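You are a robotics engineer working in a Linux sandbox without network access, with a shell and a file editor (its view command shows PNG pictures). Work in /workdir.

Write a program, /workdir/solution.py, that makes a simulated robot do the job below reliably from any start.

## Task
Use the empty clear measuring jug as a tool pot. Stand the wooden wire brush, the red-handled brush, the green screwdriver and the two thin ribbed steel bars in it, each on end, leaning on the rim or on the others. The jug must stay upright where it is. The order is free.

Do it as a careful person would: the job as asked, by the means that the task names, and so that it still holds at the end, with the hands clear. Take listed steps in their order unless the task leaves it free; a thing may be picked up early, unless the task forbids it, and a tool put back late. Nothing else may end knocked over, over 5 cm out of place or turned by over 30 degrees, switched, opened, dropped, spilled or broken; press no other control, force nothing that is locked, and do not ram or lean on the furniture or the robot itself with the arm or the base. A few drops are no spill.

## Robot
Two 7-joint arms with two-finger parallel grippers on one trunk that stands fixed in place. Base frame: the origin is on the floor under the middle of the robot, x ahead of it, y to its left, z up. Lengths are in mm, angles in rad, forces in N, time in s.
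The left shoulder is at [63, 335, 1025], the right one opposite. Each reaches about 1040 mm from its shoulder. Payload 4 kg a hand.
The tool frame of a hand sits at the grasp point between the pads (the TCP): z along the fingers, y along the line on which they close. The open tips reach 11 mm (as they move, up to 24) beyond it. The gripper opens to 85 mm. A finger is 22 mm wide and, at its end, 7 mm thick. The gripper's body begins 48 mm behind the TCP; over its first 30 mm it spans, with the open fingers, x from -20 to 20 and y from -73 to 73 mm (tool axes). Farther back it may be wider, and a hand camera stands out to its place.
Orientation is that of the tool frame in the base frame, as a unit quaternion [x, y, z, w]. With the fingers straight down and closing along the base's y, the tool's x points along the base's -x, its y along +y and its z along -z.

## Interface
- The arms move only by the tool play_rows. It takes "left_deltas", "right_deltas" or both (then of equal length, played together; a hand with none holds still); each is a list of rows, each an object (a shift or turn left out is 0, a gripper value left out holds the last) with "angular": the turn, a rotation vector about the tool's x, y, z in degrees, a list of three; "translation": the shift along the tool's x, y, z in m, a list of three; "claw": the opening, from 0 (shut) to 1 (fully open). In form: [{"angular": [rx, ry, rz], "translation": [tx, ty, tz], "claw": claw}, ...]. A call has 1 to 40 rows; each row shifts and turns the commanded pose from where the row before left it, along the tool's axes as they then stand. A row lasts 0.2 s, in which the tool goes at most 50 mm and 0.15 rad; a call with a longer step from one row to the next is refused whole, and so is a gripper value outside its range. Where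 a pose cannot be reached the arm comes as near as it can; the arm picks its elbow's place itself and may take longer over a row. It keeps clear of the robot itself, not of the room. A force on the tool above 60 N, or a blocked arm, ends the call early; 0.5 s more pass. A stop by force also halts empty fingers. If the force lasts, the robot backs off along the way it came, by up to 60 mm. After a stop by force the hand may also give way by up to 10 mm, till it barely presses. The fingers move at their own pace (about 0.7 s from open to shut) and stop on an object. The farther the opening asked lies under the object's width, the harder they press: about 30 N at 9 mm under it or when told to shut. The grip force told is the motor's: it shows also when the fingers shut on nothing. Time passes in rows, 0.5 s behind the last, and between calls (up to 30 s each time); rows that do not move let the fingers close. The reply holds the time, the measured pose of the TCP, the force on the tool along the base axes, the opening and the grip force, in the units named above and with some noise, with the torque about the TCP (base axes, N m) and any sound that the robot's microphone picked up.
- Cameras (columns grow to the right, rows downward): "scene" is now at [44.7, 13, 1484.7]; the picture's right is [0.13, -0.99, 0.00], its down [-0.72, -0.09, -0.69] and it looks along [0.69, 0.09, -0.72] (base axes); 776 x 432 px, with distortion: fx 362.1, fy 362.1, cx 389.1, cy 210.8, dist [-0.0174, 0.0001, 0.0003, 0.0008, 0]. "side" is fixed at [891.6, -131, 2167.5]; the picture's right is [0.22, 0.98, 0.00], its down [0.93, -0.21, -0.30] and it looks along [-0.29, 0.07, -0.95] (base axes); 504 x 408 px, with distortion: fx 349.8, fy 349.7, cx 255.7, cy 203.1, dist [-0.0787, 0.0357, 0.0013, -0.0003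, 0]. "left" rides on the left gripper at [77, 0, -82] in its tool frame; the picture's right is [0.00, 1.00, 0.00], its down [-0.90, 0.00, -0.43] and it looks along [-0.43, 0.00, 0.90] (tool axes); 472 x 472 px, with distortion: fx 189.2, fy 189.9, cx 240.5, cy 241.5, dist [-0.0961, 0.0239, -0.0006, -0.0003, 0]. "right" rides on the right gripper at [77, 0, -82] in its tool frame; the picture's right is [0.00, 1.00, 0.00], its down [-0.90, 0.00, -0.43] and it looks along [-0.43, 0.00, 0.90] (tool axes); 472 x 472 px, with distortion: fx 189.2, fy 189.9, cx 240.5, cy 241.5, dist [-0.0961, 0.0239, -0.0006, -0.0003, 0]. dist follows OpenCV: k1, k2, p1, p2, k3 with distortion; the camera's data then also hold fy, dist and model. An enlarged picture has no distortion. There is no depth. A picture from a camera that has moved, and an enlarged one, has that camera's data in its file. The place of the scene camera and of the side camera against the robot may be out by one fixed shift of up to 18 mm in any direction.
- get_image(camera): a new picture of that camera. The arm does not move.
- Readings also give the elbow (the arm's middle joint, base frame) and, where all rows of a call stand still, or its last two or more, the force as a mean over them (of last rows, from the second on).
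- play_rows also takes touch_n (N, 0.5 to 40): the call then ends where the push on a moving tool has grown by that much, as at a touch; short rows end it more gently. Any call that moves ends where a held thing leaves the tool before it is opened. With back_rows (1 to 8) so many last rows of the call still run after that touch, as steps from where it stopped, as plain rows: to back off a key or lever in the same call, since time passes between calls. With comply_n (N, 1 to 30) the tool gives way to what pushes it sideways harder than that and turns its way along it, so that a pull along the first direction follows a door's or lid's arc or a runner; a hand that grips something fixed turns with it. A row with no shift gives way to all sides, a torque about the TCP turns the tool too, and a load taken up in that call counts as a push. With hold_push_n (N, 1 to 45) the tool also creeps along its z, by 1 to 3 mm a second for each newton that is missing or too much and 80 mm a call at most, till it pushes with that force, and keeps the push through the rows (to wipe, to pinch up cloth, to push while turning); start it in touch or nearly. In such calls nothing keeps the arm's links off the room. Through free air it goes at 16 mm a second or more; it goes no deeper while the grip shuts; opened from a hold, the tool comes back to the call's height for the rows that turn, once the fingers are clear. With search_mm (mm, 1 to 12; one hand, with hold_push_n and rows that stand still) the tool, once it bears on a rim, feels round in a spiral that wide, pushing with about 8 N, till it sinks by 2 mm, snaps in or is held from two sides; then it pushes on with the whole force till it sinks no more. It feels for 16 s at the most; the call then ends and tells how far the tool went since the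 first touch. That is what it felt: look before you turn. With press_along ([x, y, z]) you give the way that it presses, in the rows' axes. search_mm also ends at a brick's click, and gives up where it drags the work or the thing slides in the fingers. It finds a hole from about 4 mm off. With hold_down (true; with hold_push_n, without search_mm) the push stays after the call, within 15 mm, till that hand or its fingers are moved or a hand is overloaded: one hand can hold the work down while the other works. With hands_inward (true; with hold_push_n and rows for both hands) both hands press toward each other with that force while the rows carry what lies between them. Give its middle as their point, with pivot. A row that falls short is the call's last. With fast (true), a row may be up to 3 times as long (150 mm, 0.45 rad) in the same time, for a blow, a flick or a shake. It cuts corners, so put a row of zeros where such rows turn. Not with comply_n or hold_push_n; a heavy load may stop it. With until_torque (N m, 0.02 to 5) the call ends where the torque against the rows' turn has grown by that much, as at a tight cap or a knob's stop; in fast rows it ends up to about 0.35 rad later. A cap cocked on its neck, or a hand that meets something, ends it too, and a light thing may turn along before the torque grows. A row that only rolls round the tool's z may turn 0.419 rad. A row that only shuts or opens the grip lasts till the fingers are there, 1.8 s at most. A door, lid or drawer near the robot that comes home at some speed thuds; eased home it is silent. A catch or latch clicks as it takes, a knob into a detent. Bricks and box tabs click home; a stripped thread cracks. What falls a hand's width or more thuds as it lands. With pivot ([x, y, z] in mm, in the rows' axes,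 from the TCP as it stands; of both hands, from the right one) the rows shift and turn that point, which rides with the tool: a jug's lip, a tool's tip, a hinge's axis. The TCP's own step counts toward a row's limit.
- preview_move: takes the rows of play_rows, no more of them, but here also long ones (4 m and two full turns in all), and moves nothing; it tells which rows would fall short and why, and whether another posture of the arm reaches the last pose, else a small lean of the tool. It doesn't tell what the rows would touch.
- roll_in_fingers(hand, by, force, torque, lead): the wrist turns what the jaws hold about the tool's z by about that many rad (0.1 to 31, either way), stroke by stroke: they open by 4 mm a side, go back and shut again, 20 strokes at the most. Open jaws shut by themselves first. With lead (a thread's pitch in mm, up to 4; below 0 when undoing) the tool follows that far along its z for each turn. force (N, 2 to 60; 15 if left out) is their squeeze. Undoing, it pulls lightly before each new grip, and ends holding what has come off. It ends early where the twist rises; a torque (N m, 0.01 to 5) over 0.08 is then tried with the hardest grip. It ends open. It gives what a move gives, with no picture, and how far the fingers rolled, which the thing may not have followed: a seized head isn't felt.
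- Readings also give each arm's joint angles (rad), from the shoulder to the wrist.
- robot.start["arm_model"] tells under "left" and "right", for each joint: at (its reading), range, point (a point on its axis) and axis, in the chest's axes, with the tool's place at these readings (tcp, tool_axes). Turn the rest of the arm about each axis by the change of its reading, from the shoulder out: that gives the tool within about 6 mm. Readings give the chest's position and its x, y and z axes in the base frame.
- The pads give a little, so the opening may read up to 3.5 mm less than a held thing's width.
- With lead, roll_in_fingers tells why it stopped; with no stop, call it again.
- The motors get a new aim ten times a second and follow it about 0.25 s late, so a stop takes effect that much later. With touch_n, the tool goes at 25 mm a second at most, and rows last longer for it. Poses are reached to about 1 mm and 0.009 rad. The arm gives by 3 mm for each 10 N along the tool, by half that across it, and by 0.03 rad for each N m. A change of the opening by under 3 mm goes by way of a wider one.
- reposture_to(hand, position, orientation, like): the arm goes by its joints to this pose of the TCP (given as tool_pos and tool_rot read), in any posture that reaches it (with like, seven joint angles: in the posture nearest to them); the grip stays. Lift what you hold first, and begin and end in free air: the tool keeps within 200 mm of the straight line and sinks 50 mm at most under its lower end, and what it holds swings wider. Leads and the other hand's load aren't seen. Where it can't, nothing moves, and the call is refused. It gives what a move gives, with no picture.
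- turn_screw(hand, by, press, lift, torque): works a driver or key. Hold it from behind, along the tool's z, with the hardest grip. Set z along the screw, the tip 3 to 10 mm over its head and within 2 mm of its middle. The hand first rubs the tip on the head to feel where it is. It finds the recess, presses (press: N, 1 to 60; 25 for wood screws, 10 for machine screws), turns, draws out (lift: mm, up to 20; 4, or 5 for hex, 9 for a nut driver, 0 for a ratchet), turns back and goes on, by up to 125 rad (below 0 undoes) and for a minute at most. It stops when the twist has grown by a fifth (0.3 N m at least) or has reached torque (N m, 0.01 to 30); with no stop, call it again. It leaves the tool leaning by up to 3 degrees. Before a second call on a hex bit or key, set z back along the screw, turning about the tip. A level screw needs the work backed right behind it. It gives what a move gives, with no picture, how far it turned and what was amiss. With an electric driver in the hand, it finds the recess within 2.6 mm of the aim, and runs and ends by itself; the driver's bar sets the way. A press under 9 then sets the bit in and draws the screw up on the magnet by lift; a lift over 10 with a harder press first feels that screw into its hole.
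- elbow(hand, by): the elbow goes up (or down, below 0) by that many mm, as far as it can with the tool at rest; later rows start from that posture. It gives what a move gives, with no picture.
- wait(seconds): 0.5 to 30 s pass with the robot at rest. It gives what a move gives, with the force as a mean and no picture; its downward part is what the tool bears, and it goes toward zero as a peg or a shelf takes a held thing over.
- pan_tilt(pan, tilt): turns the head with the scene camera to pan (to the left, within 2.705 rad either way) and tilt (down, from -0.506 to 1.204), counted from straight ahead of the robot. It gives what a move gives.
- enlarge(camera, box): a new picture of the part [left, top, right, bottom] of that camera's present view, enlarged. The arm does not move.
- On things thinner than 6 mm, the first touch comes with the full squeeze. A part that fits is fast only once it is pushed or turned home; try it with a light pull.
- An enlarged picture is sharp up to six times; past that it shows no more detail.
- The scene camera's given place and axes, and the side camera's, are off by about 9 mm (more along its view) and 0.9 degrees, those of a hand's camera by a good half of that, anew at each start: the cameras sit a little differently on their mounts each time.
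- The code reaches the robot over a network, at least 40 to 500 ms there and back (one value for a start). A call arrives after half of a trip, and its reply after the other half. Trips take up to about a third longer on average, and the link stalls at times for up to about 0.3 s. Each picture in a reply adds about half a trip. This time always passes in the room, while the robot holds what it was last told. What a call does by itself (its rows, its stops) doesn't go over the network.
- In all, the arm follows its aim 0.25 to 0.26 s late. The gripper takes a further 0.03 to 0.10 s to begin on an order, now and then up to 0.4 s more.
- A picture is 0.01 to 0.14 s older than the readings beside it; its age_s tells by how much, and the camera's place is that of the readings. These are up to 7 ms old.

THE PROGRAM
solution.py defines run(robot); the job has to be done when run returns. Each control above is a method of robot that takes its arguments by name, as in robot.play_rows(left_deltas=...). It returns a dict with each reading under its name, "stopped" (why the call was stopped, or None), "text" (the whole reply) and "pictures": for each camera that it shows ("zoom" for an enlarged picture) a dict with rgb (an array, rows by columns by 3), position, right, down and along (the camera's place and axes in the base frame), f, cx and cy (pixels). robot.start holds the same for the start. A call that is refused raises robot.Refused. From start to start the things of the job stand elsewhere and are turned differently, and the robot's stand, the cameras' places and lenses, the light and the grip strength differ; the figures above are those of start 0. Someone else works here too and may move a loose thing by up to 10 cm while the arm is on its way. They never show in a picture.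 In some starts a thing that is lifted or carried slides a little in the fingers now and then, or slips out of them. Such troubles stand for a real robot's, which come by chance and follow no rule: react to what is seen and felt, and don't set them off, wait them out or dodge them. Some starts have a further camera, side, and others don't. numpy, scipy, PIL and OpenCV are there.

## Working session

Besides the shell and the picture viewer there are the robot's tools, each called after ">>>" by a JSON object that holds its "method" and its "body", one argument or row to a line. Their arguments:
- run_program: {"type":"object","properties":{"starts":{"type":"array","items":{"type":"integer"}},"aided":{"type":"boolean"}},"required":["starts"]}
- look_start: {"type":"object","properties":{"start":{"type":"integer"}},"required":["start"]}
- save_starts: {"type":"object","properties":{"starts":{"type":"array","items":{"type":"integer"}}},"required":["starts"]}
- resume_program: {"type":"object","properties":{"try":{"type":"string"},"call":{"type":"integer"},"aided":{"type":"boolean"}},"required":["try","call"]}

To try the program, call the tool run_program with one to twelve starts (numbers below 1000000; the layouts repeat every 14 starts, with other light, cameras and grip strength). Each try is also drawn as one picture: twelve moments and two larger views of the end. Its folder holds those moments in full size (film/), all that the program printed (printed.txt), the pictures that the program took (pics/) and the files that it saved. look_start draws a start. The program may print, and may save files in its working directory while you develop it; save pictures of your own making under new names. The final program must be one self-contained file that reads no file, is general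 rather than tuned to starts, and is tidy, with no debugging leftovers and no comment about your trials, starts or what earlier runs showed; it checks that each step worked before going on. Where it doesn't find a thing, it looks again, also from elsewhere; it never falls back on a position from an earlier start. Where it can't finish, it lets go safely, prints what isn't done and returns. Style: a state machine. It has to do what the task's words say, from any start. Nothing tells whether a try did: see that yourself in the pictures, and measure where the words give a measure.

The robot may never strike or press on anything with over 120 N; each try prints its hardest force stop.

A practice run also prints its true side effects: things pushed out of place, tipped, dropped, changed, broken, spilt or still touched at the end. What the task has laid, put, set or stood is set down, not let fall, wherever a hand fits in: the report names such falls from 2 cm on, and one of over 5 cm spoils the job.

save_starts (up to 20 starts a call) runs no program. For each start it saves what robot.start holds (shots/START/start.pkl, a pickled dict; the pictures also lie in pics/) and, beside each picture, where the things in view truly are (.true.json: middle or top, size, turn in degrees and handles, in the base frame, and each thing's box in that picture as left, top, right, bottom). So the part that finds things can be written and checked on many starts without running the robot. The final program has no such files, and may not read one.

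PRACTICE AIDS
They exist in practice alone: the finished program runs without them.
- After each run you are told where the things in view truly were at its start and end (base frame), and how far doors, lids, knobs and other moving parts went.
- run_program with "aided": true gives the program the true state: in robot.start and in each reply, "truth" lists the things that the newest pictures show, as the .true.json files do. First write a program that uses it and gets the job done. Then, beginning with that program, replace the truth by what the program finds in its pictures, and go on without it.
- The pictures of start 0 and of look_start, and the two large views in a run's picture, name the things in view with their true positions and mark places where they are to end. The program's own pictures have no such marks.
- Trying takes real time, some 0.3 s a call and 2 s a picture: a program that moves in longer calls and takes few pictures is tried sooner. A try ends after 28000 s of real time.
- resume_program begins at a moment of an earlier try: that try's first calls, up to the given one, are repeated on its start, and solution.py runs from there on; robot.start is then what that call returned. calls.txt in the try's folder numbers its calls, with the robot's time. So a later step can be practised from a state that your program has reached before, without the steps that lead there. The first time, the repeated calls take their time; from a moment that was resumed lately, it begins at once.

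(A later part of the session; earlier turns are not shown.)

```bash
cd /workdir; ls; ls dev runs; cat dev/klib.py; cat solution.py
```

```text
dev
pics
runs
shots
solution.py
start0
dev:
__pycache__
geo1.py
geo2.py
klib.py
sheet.py
src
tool_overview.py

runs:
002_start0
003_start0
004_start0
005_start1
006_start15
007_start14
008_start0
008_start1
008_start10
008_start11
008_start2
008_start3
008_start4
008_start5
008_start6
008_start7
008_start8
008_start9
import numpy as np, pickle, time, os, sys
from scipy.spatial.transform import Rotation as Rot
UP=np.array([0,0,1.])
def unit(v):
    v=np.asarray(v,float); return v/np.linalg.norm(v,axis=-1,keepdims=True)
def pose(r,h): return np.array(r[h+'_tool_pos'],float), Rot.from_quat(r[h+'_tool_rot']).as_matrix()
def skew(a): return np.array([[0,-a[2],a[1]],[a[2],0,-a[0]],[-a[1],a[0],0]])
class Kin:
    def __init__(s,m,chest):
        s.at=np.array(m['at']); s.lo,s.hi=np.array(m['range']).T
        s.pt=np.array(m['point'])+chest; s.ax=unit(m['axis'])
        s.tcp=np.array(m['tcp'])+chest; s.R=Rot.from_matrix(np.array(m['tool_axes']).T).as_matrix()
        s.K=[skew(a) for a in s.ax]
    def fk(s,q):
        q=np.atleast_2d(q); n=len(q)
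        R=np.tile(np.eye(3),(n,1,1)); t=np.zeros((n,3)); P=[];A=[]
        for i in range(7):
            p=R@s.pt[i]+t; P.append(p); A.append(R@s.ax[i])
            d=(q[:,i]-s.at[i])[:,None,None]
            R=R@(np.eye(3)+np.sin(d)*s.K[i]+(1-np.cos(d))*(s.K[i]@s.K[i]))
            t=p-R@s.pt[i]
        return R@s.tcp+t,R@s.R,np.stack(P,1),np.stack(A,1)
    def ik(s,p,R,q,iters=30,bias=0.3):
        p=np.atleast_2d(p); R=R.reshape(-1,3,3); q=np.broadcast_to(q,(len(p),7)).copy()
        for it in range(iters):
            pc,Rc,P,A=s.fk(q)
            e=np.hstack([(p-pc)/400,Rot.from_matrix(R@Rc.transpose(0,2,1)).as_rotvec()])
            J=np.concatenate([np.cross(A,pc[:,None]-P)/400,A],2).transpose(0,2,1)
            pull=np.zeros_like(q); pull[:,2]=-bias*q[:,2]*(it<iters-4)
            r=e-np.einsum('nij,nj->ni',J,pull)
            dq=pull+np.einsum('nji,nj->ni',J,np.linalg.solve(J@J.transpose(0,2,1)+1e-3*np.eye(6),r[...,None])[...,0])
            dq/=np.maximum(1,np.abs(dq).max(1,keepdims=True)/0.5)
            q=np.clip(q+dq,s.lo,s.hi)
        pc,Rc,P,A=s.fk(q)
        return q,np.linalg.norm(p-pc,axis=1)+300*Rot.from_matrix(R@Rc.transpose(0,2,1)).magnitude()
    def solve(s,p,R,near):
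        seeds=[near]
        az=-np.arctan2(p[1]-s.pt[1][1],p[0]-s.pt[1][0])*-s.ax[0][2]
        for q5 in(-2,-1,0,1,2):
            for q6 in(-1,1):
                for q7 in (-2,0,2): seeds.append([az,.5,0,1.5,q5,q6,q7])
        seeds=np.array(seeds); n=len(seeds)
        q,e=s.ik(np.tile(p,(n,1)),np.tile(R,(n,1,1)),seeds,40)
        c=np.abs(q-near).max(1)+.3*np.abs(q-near).sum(1)+100*(e>1)+5*(np.minimum(q-s.lo,s.hi-q).min(1)<.1)+3*np.abs(q[:,2])
        i=c.argmin(); return q[i],e[i]
def rows_to(p0,R0,p1,R1,step=45,ang=0.14,claw=None):
    rv=Rot.from_matrix(R0.T@R1).as_rotvec()
    n=int(max(1,np.ceil(np.linalg.norm(p1-p0)/step),np.ceil(np.linalg.norm(rv)/ang)))
    rows=[]
    for i in range(n):
        R=R0@Rot.from_rotvec(rv*i/n).as_matrix()
        row={'translation':list(R.T@(p1-p0)/n/1000),'angular':list(np.degrees(rv/n))}
        if claw is not None: row['claw']=claw
        rows.append(row)
    return rows
def H(az,pitch,top=True):
    az,pitch=np.radians(az),np.radians(pitch)
    z=np.array([np.cos(az)*np.cos(pitch),np.sin(az)*np.cos(pitch),-np.sin(pitch)])
    y=np.array([-np.sin(az),np.cos(az),0])*(-1 if top else 1)
    return np.stack([np.cross(y,z),y,z],1)
def tip_ext(w): return 24.3-57.15*(1-np.sqrt(1-((w/2-5)/57.15)**2))
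class Bot:
    def __init__(s,robot,verbose=True):
        s.robot=robot; s.r=robot.start; s.log=[]; s.v=verbose
        m=robot.start.get('arm_model') or pickle.load(open('/workdir/shots/0/start.pkl','rb'))['arm_model']
        s.kin={h:Kin(m[h],np.array(robot.start['chest position'])) for h in('left','right')}
        s.truth=robot.start.get('truth')
    def pose(s,h): return pose(s.r,h)
    def q(s,h): return np.array(s.r[h+'_joint angles'])
    def show(s,h,tag):
        r=s.r
        extra={k:v for k,v in r.items() if not any(k.startswith(x) for x in('left_','right_','chest','head','text','time','truth','pictures','stopped','left joints','right joints'))}
        print(f"{tag} t={r['time']} {h} p={r[h+'_tool_pos']} F={r[h+'_contact_force']} T={r[h+'_ft_torque']} w={r[h+'_width']} g={r[h+'_gripper_force']} q={r[h+'_joint angles']} stop={r['stopped']} {extra}")
    def play(s,h,rows,tag='rows',**k):
        for i in range(0,len(rows),40):
            s.r=s.robot.play_rows(**{h+'_deltas':rows[i:i+40]},**k); s.show(h,tag)
            if s.r['stopped']: break
    def go(s,h,p,R=None,claw=None,step=45,ang=.14,**k):
        p0,R0=s.pose(h)
        s.play(h,rows_to(p0,R0,np.array(p,float),R0 if R is None else R,step,ang,claw),'go',**k)
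    def grip(s,h,w):
        s.play(h,[{'claw':float(np.clip(w/85,0,1))}],'grip')
    def jump(s,h,p,R):
        q,e=s.kin[h].solve(np.array(p,float),R,s.q(h))
        print('  want q',q.round(2),e.round(1))
        q0=s.q(h); n=int(np.ceil(np.abs(q-q0).max()/1.2))
        for i in range(1,n+1):
            qi=q0+(q-q0)*i/n; pi,Ri=(p,R) if i==n else [a[0] for a in s.kin[h].fk(qi)[:2]]
            s.r=s.robot.reposture_to(hand=h,position=list(map(float,pi)),orientation=list(Rot.from_matrix(Ri).as_quat()),like=list(qi)); s.show(h,'jump')
    def wait(s,h,t):
        s.r=s.robot.wait(seconds=t); s.show(h,'wait')
    def pic(s,c,box=None):
        x=s.robot.get_image(camera=c) if box is None else s.robot.enlarge(camera=c,box=[int(b) for b in box])
        s.truth=x.get('truth')
        p=dict(x['pictures'][c if box is None else 'zoom']); p['cam']=c; p['reply']={k:v for k,v in s.r.items() if k!='pictures'}; p['truth']=s.truth
        s.log.append(p); return p
    def zoom_at(s,c,pt,half):
        cam=s.robot.start['pictures'].get(c) or s.pic(c)
        d=np.array(pt)-cam['position']; u=cam['cx']+cam['f']*(d@cam['right'])/(d@cam['along']); v=cam['cy']+cam['f']*(d@cam['down'])/(d@cam['along'])
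        return s.pic(c,[u-half*1.8,max(0,v-half),u+half*1.8,max(0,v-half)+2*half])
    def save(s): pickle.dump(s.log,open('log.pkl','wb'))
    def things(s,name): return [t for t in s.truth if name in t['name']]
import sys; sys.path.insert(0,'/workdir/dev')
from klib import *
def run(robot):
    b=Bot(robot)
    try: go(b)
    finally: b.save()
def go(b):
    for c in('left','right'):
        p=dict(b.robot.start['pictures'][c]); p['cam']=c; p['reply']={k:v for k,v in b.r.items() if k!='pictures'}; p['truth']=b.truth; b.log.append(p)
    b.r=b.robot.pan_tilt(pan=0,tilt=0.7)
    for h,s in(('left',1),('right',-1)):
        for p,az,pitch in(((530,110,1200),-10,65),((660,330,1200),-60,48),((560,500,1200),20,68)):
            b.jump(h,[p[0],s*p[1],p[2]],H(s*az,pitch))
            b.pic(h); b.pic(h,[86,20,386,320])
    c=b.pic('scene')
    for y in(380,20,-340):
        P=np.array([[x,y+dy,z] for x,z in((500,900),(1000,900),(800,1100)) for dy in(-190,190)])
        d=P-c['position']; u=c['cx']+c['f']*(d@c['right'])/(d@c['along']); v=c['cy']+c['f']*(d@c['down'])/(d@c['along'])
        b.pic('scene',[max(u.min(),0),v.min(),min(u.max(),776),v.max()])
```

```bash
cd /workdir; cat dev/geo1.py dev/sheet.py; cat > dev/viewlog.py <<'E'
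import pickle,sys,numpy as np,cv2
log=pickle.load(open(f'/workdir/runs/{sys.argv[1]}/log.pkl','rb'))
idx=[int(a) for a in sys.argv[2].split(',')]
ims=[log[i]['rgb'] for i in idx]
h=int(sys.argv[3]) if len(sys.argv)>3 else 472
nc=int(sys.argv[4]) if len(sys.argv)>4 else 3
ims=[cv2.resize(i,(i.shape[1]*h//i.shape[0],h),interpolation=cv2.INTER_CUBIC) for i in ims]
rows=[np.hstack(ims[i:i+nc]) for i in range(0,len(ims),nc)]
W=max(r.shape[1] for r in rows)
cv2.imwrite('/workdir/pics/a.png',np.vstack([np.pad(r,((0,0),(0,W-r.shape[1]),(0,0))) for r in rows])[...,::-1])
E
python dev/viewlog.py 008_start0 3,5,7,9,11,13,2,4,6
```

```text
import pickle,numpy as np,cv2
from klib import *
from sheet import sheet
log=pickle.load(open('/workdir/runs/007_start14/log.pkl','rb'))
def proj(c,P):
    d=P-c['position']; x=d@c['right']/(d@c['along']); y=d@c['down']/(d@c['along'])
    if 'dist' in c:
        k1,k2,p1,p2,k3=c['dist']; r=x*x+y*y; s=1+k1*r+k2*r*r
        x,y=x*s+2*p1*x*y+p2*(r+2*x*x),y*s+p1*(r+2*y*y)+2*p2*x*y
    return np.stack([c['cx']+c['f']*x,c['cy']+c.get('fy',c['f'])*y],-1)
def rect(c,o,u,v,ur,vr,s,grid=20):
    U,V=np.meshgrid(np.arange(*ur,1/s),np.arange(*vr,1/s))
    m=proj(c,o+U[...,None]*u+V[...,None]*v).astype(np.float32)
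    im=cv2.remap(c['rgb'][...,::-1],m[...,0],m[...,1],cv2.INTER_CUBIC).copy()
    for a in range(ur[0],ur[1]):
        if a%grid==0:
            cv2.putText(im,str(a),(int((a-ur[0])*s)-8,12),0,.35,(0,255,255),1)
            for b_ in range(vr[0],vr[1]):
                if b_%grid==0: cv2.circle(im,(int((a-ur[0])*s),int((b_-vr[0])*s)),1,(0,0,255),-1)
    for a in range(vr[0],vr[1]):
        if a%grid==0: cv2.putText(im,str(a),(0,int((a-vr[0])*s)+4),0,.35,(0,255,255),1)
    return im
if __name__=='__main__':
    for i,c in enumerate(log): print(i,c['cam'],c['rgb'].shape,c['reply']['right_width'])
    ims=[]
    for i,ax in((1,0),(4,0),(6,1),(7,1),(9,1)):
        c=log[i]; p,R=pose(c['reply'],'right')
        ims.append(rect(c,p,R[:,2],R[:,ax],(-340,40),(-110,130),2.3))
    sheet(ims,'/workdir/pics/a.png',h=ims[0].shape[0])
import sys,glob,cv2,numpy as np,os
def sheet(files,out,W=1800,h=436):
    rows=[];cur=[];w=0
    for f in files:
        im=cv2.imread(f) if isinstance(f,str) else f
        im=cv2.resize(im,(int(im.shape[1]*h/im.shape[0]),h),interpolation=cv2.INTER_AREA)
        if isinstance(f,str): cv2.putText(im,os.path.basename(f)[:-4],(3,16),0,.55,(0,255,255),2)
        if w+im.shape[1]>W: rows.append(cur);cur=[];w=0
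        cur.append(im);w+=im.shape[1]
    rows.append(cur)
    rows=[np.hstack(r) for r in rows]; W=max(r.shape[1] for r in rows)
    cv2.imwrite(out,np.vstack([np.pad(r,((0,0),(0,W-r.shape[1]),(0,0))) for r in rows]))
if __name__=='__main__':
    d=glob.glob(f'/workdir/runs/{int(sys.argv[1]):03d}_*')[0]
    lo,hi=(int(sys.argv[2]),int(sys.argv[3])) if len(sys.argv)>3 else (1,9999)
    fs=[f for f in sorted(glob.glob(d+'/pics/*.png')) if lo<=int(os.path.basename(f).split('_')[0])<=hi]
    sheet(fs,'/workdir/pics/a.png',h=int(sys.argv[4]) if len(sys.argv)>4 else 400)
```

View /workdir/pics/a.png

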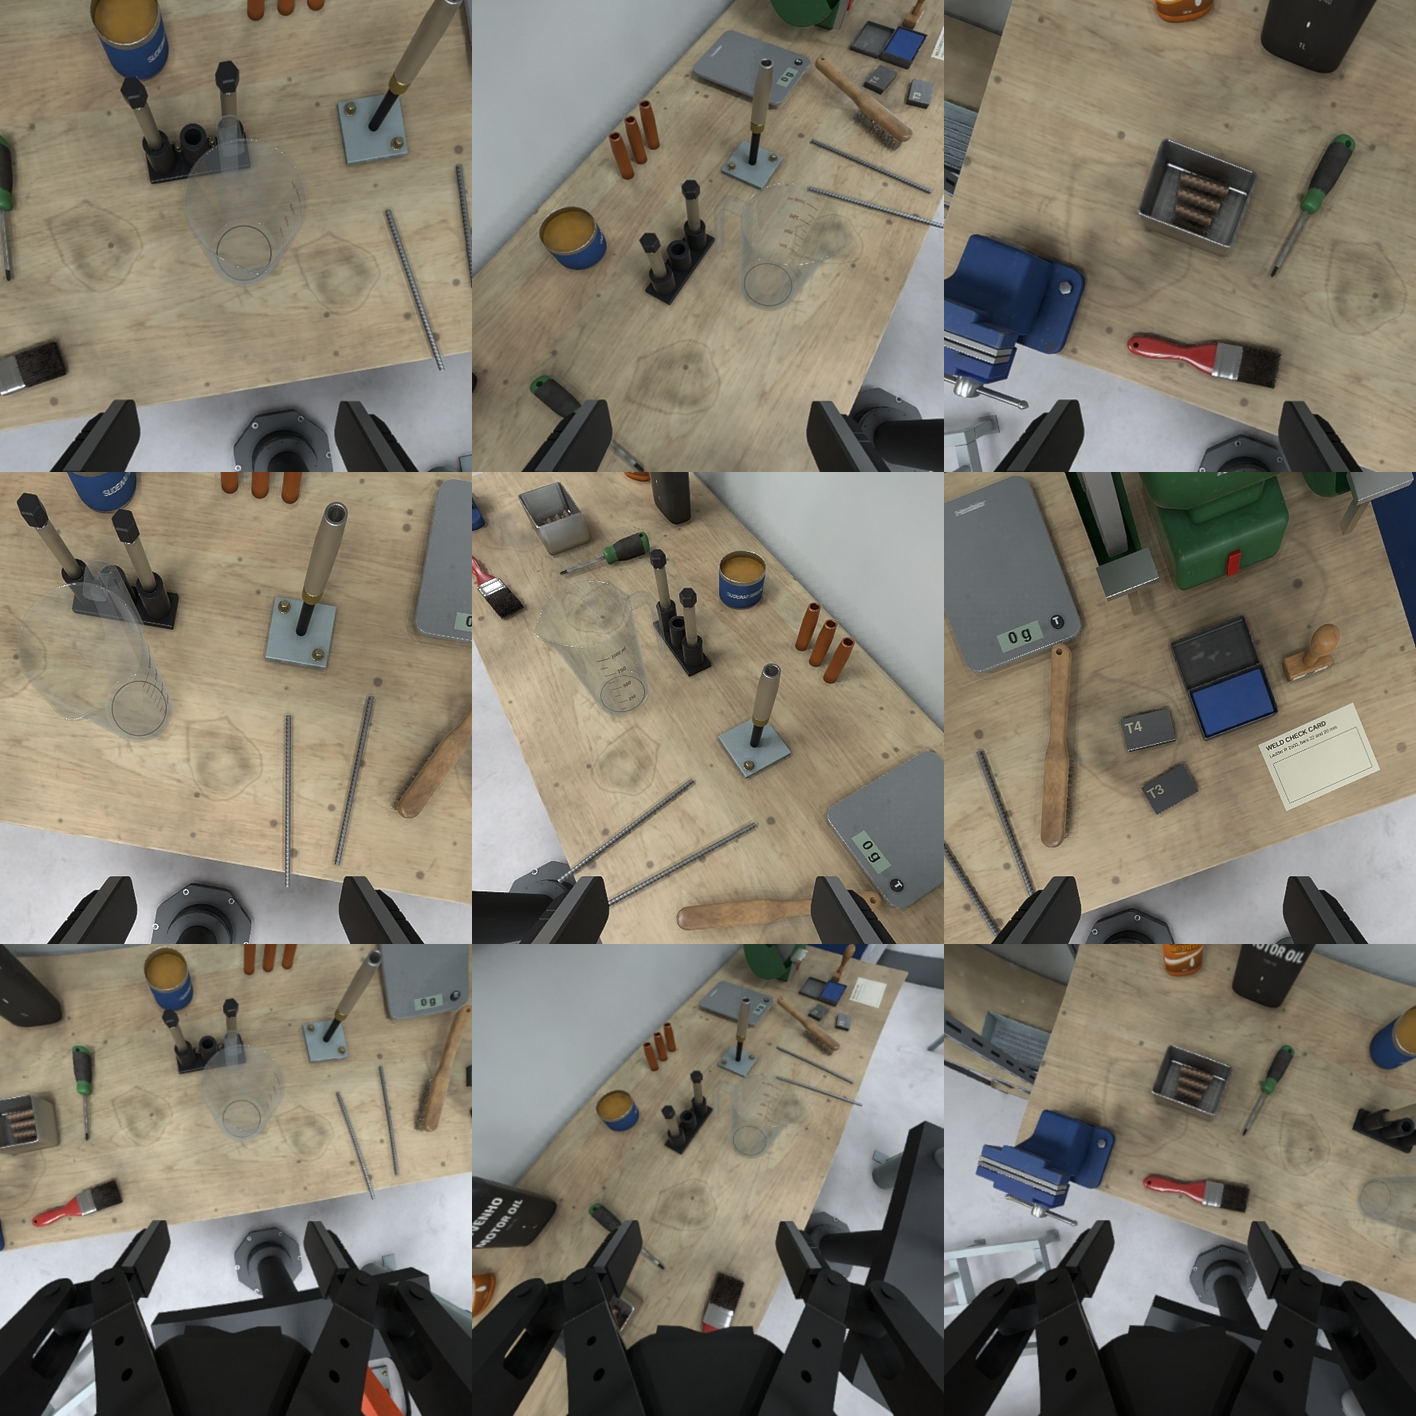

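```bash
cd /workdir; cat > dev/viewmany.py <<'E'
import pickle,sys,numpy as np,cv2,glob
i=int(sys.argv[2]); h=int(sys.argv[3]); nc=int(sys.argv[4])
ds=sorted(glob.glob(f'/workdir/runs/{sys.argv[1]}_start*'),key=lambda d:int(d.split('start')[-1]))
ims=[pickle.load(open(d+'/log.pkl','rb'))[i]['rgb'] for d in ds]
ims=[cv2.resize(i,(i.shape[1]*h//i.shape[0],h),interpolation=cv2.INTER_CUBIC) for i in ims]
rows=[np.hstack(ims[i:i+nc]) for i in range(0,len(ims),nc)]
W=max(r.shape[1] for r in rows)
cv2.imwrite('/workdir/pics/a.png',np.vstack([np.pad(r,((0,0),(0,W-r.shape[1]),(0,0))) for r in rows])[...,::-1])
E
python dev/viewmany.py 008 11 472 4; cp pics/a.png pics/b.png; python dev/viewmany.py 008 16 340 3
```

```text
(no output)
```

View /workdir/pics/b.png

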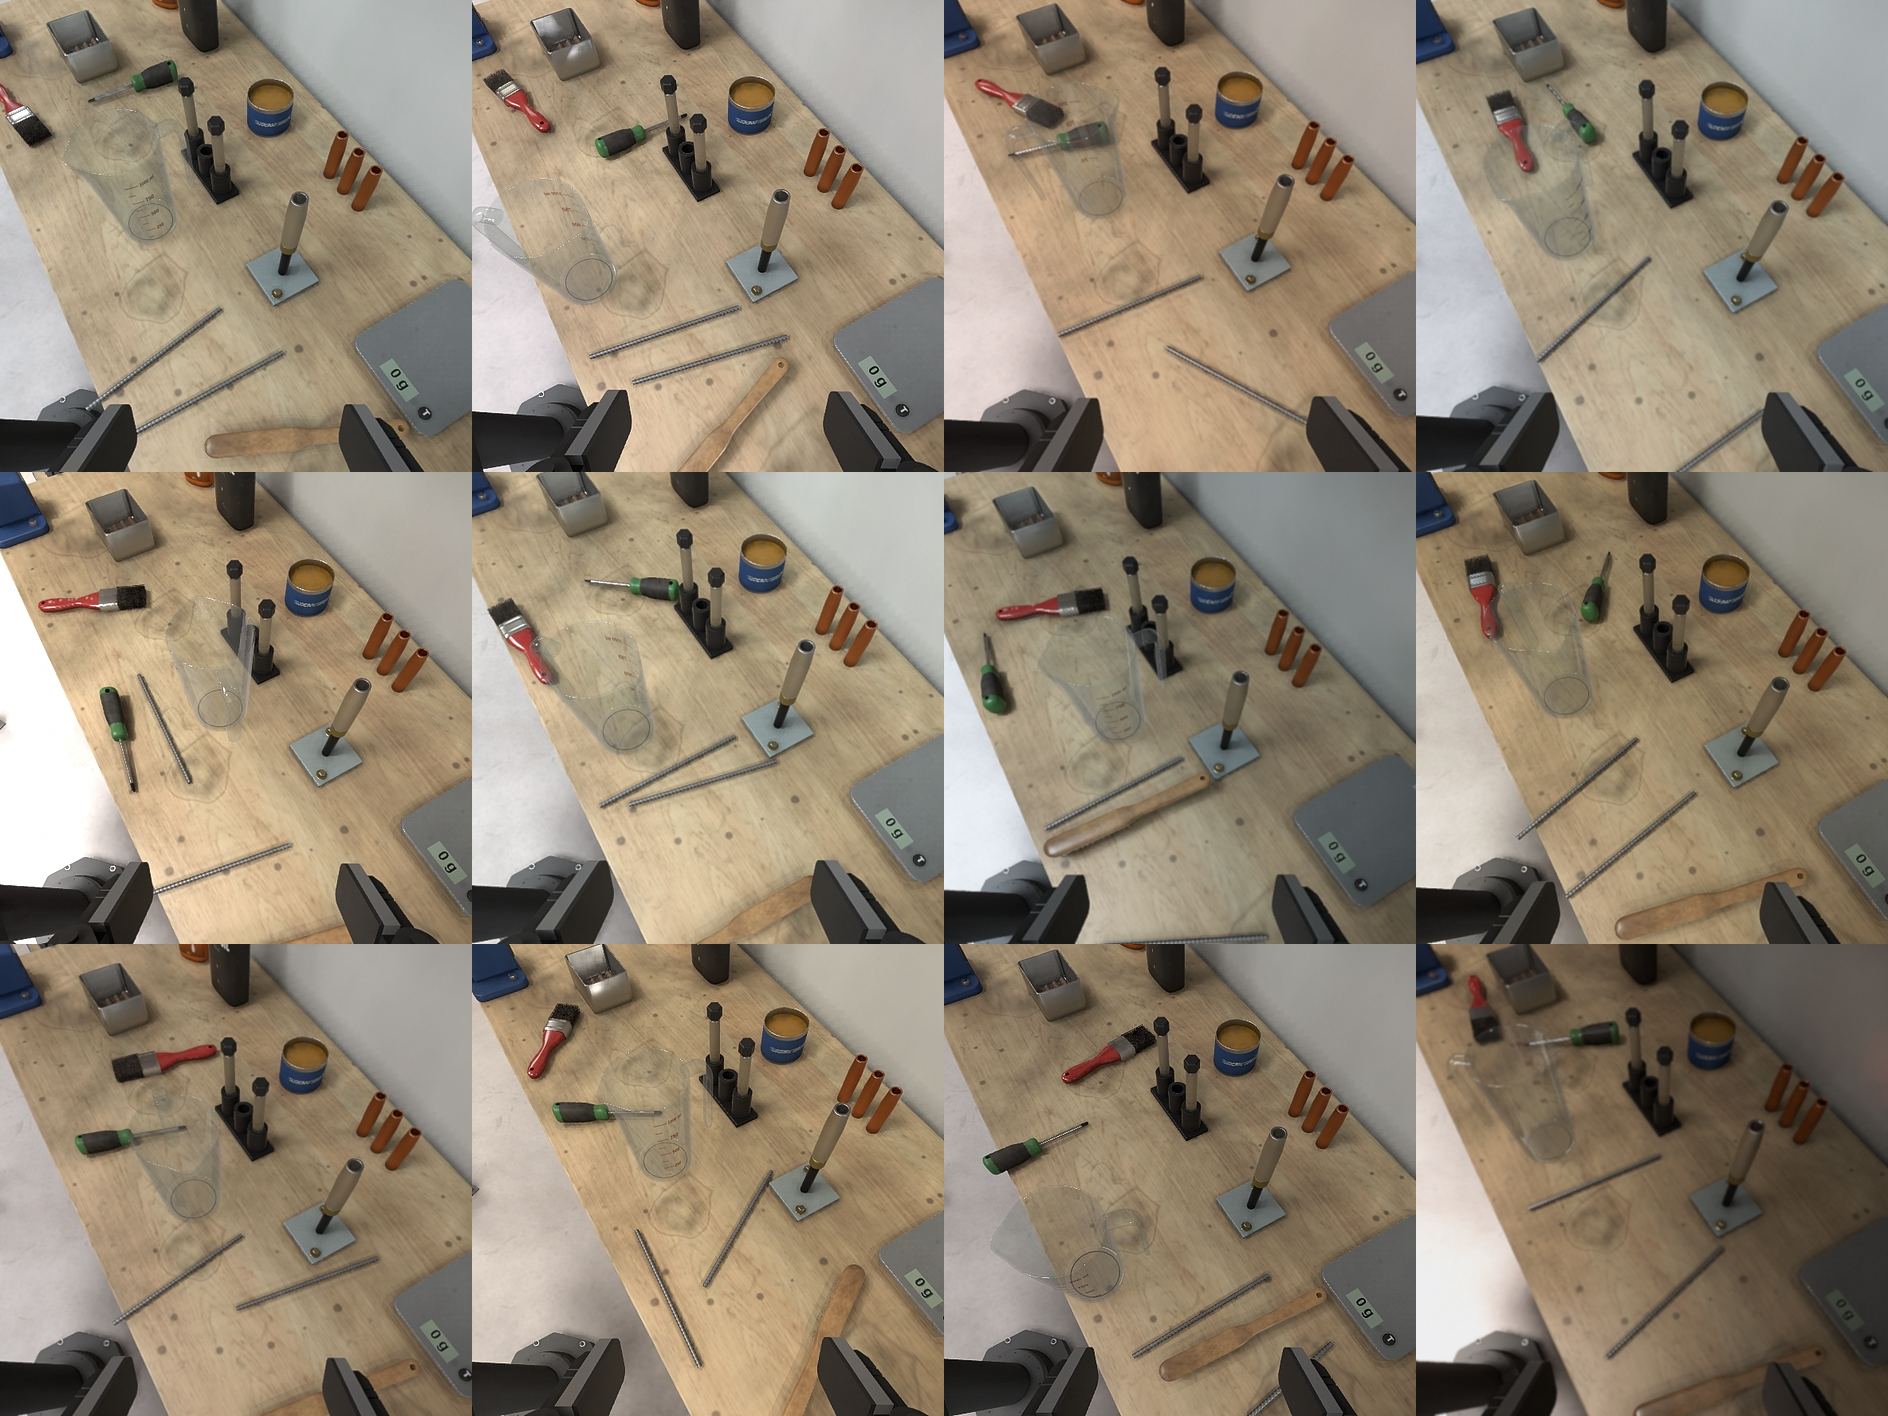

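View /workdir/pics/a.png

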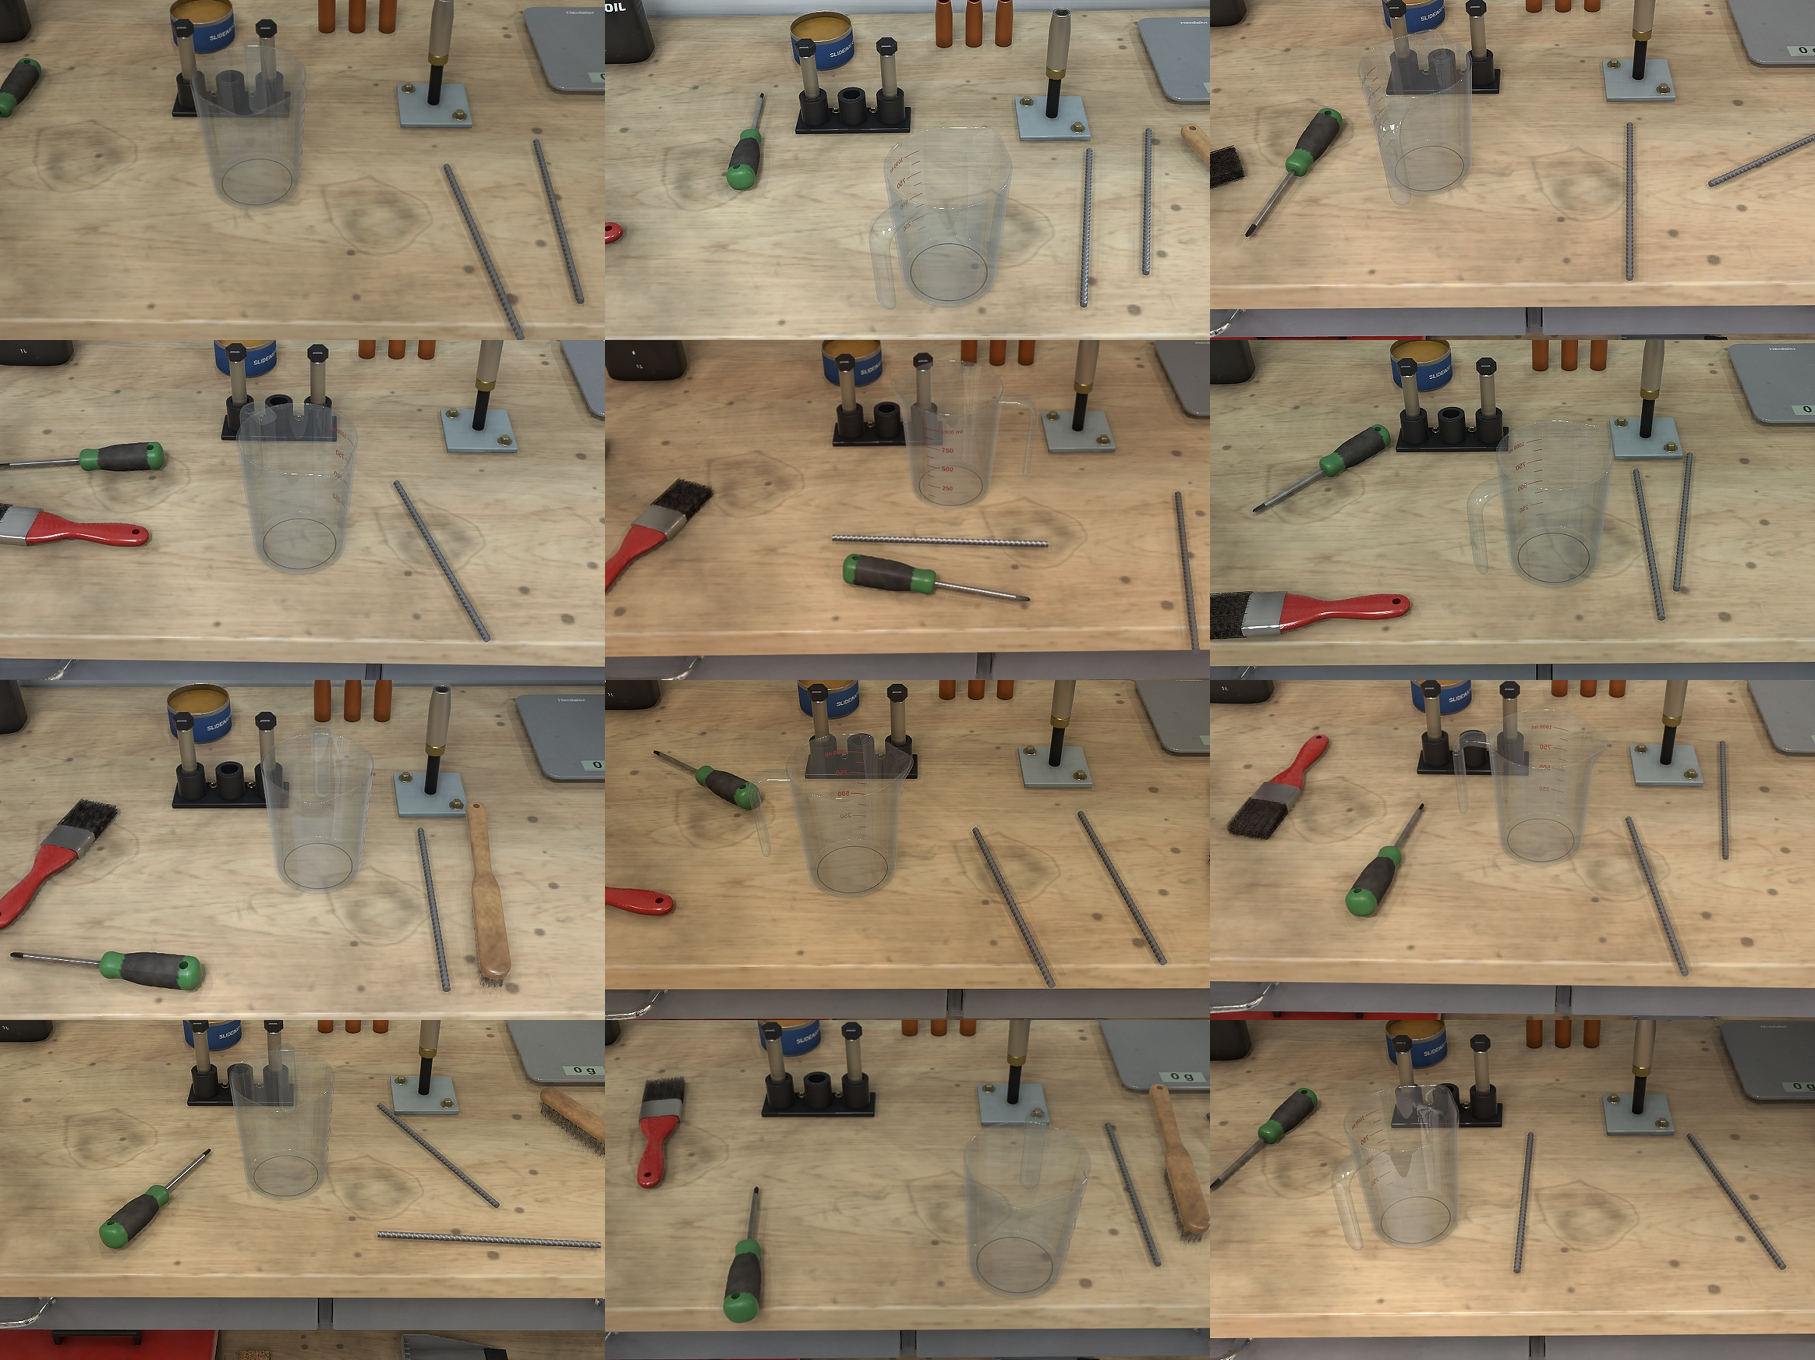

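```bash
cd /workdir; python dev/viewlog.py 008_start11 3,5,9,11,7,13 600 3; cp pics/a.png pics/b.png; python - <<'E'
import pickle,numpy as np,cv2,json,glob
ims=[]
for s in range(20):
    st=pickle.load(open(f'/workdir/shots/{s}/start.pkl','rb'))
    t=json.load(open(glob.glob(f'/workdir/shots/{s}/pics/*scene.true.json')[0]))
    things=t if isinstance(t,list) else t.get('things')
    j=[x for x in things if 'jug' in x['name']][0]
    b=j['box']; cx,cy=int((b[0]+b[2])/2),int((b[1]+b[3])/2)
    im=st['pictures']['scene']['rgb'][max(0,cy-50):cy+50,cx-50:cx+50]
    ims.append(cv2.resize(im,(300,300),interpolation=cv2.INTER_CUBIC))
cv2.imwrite('/workdir/pics/a.png',np.vstack([np.hstack(ims[i:i+5]) for i in range(0,20,5)])[...,::-1])
E
```

```text
(no output)
```

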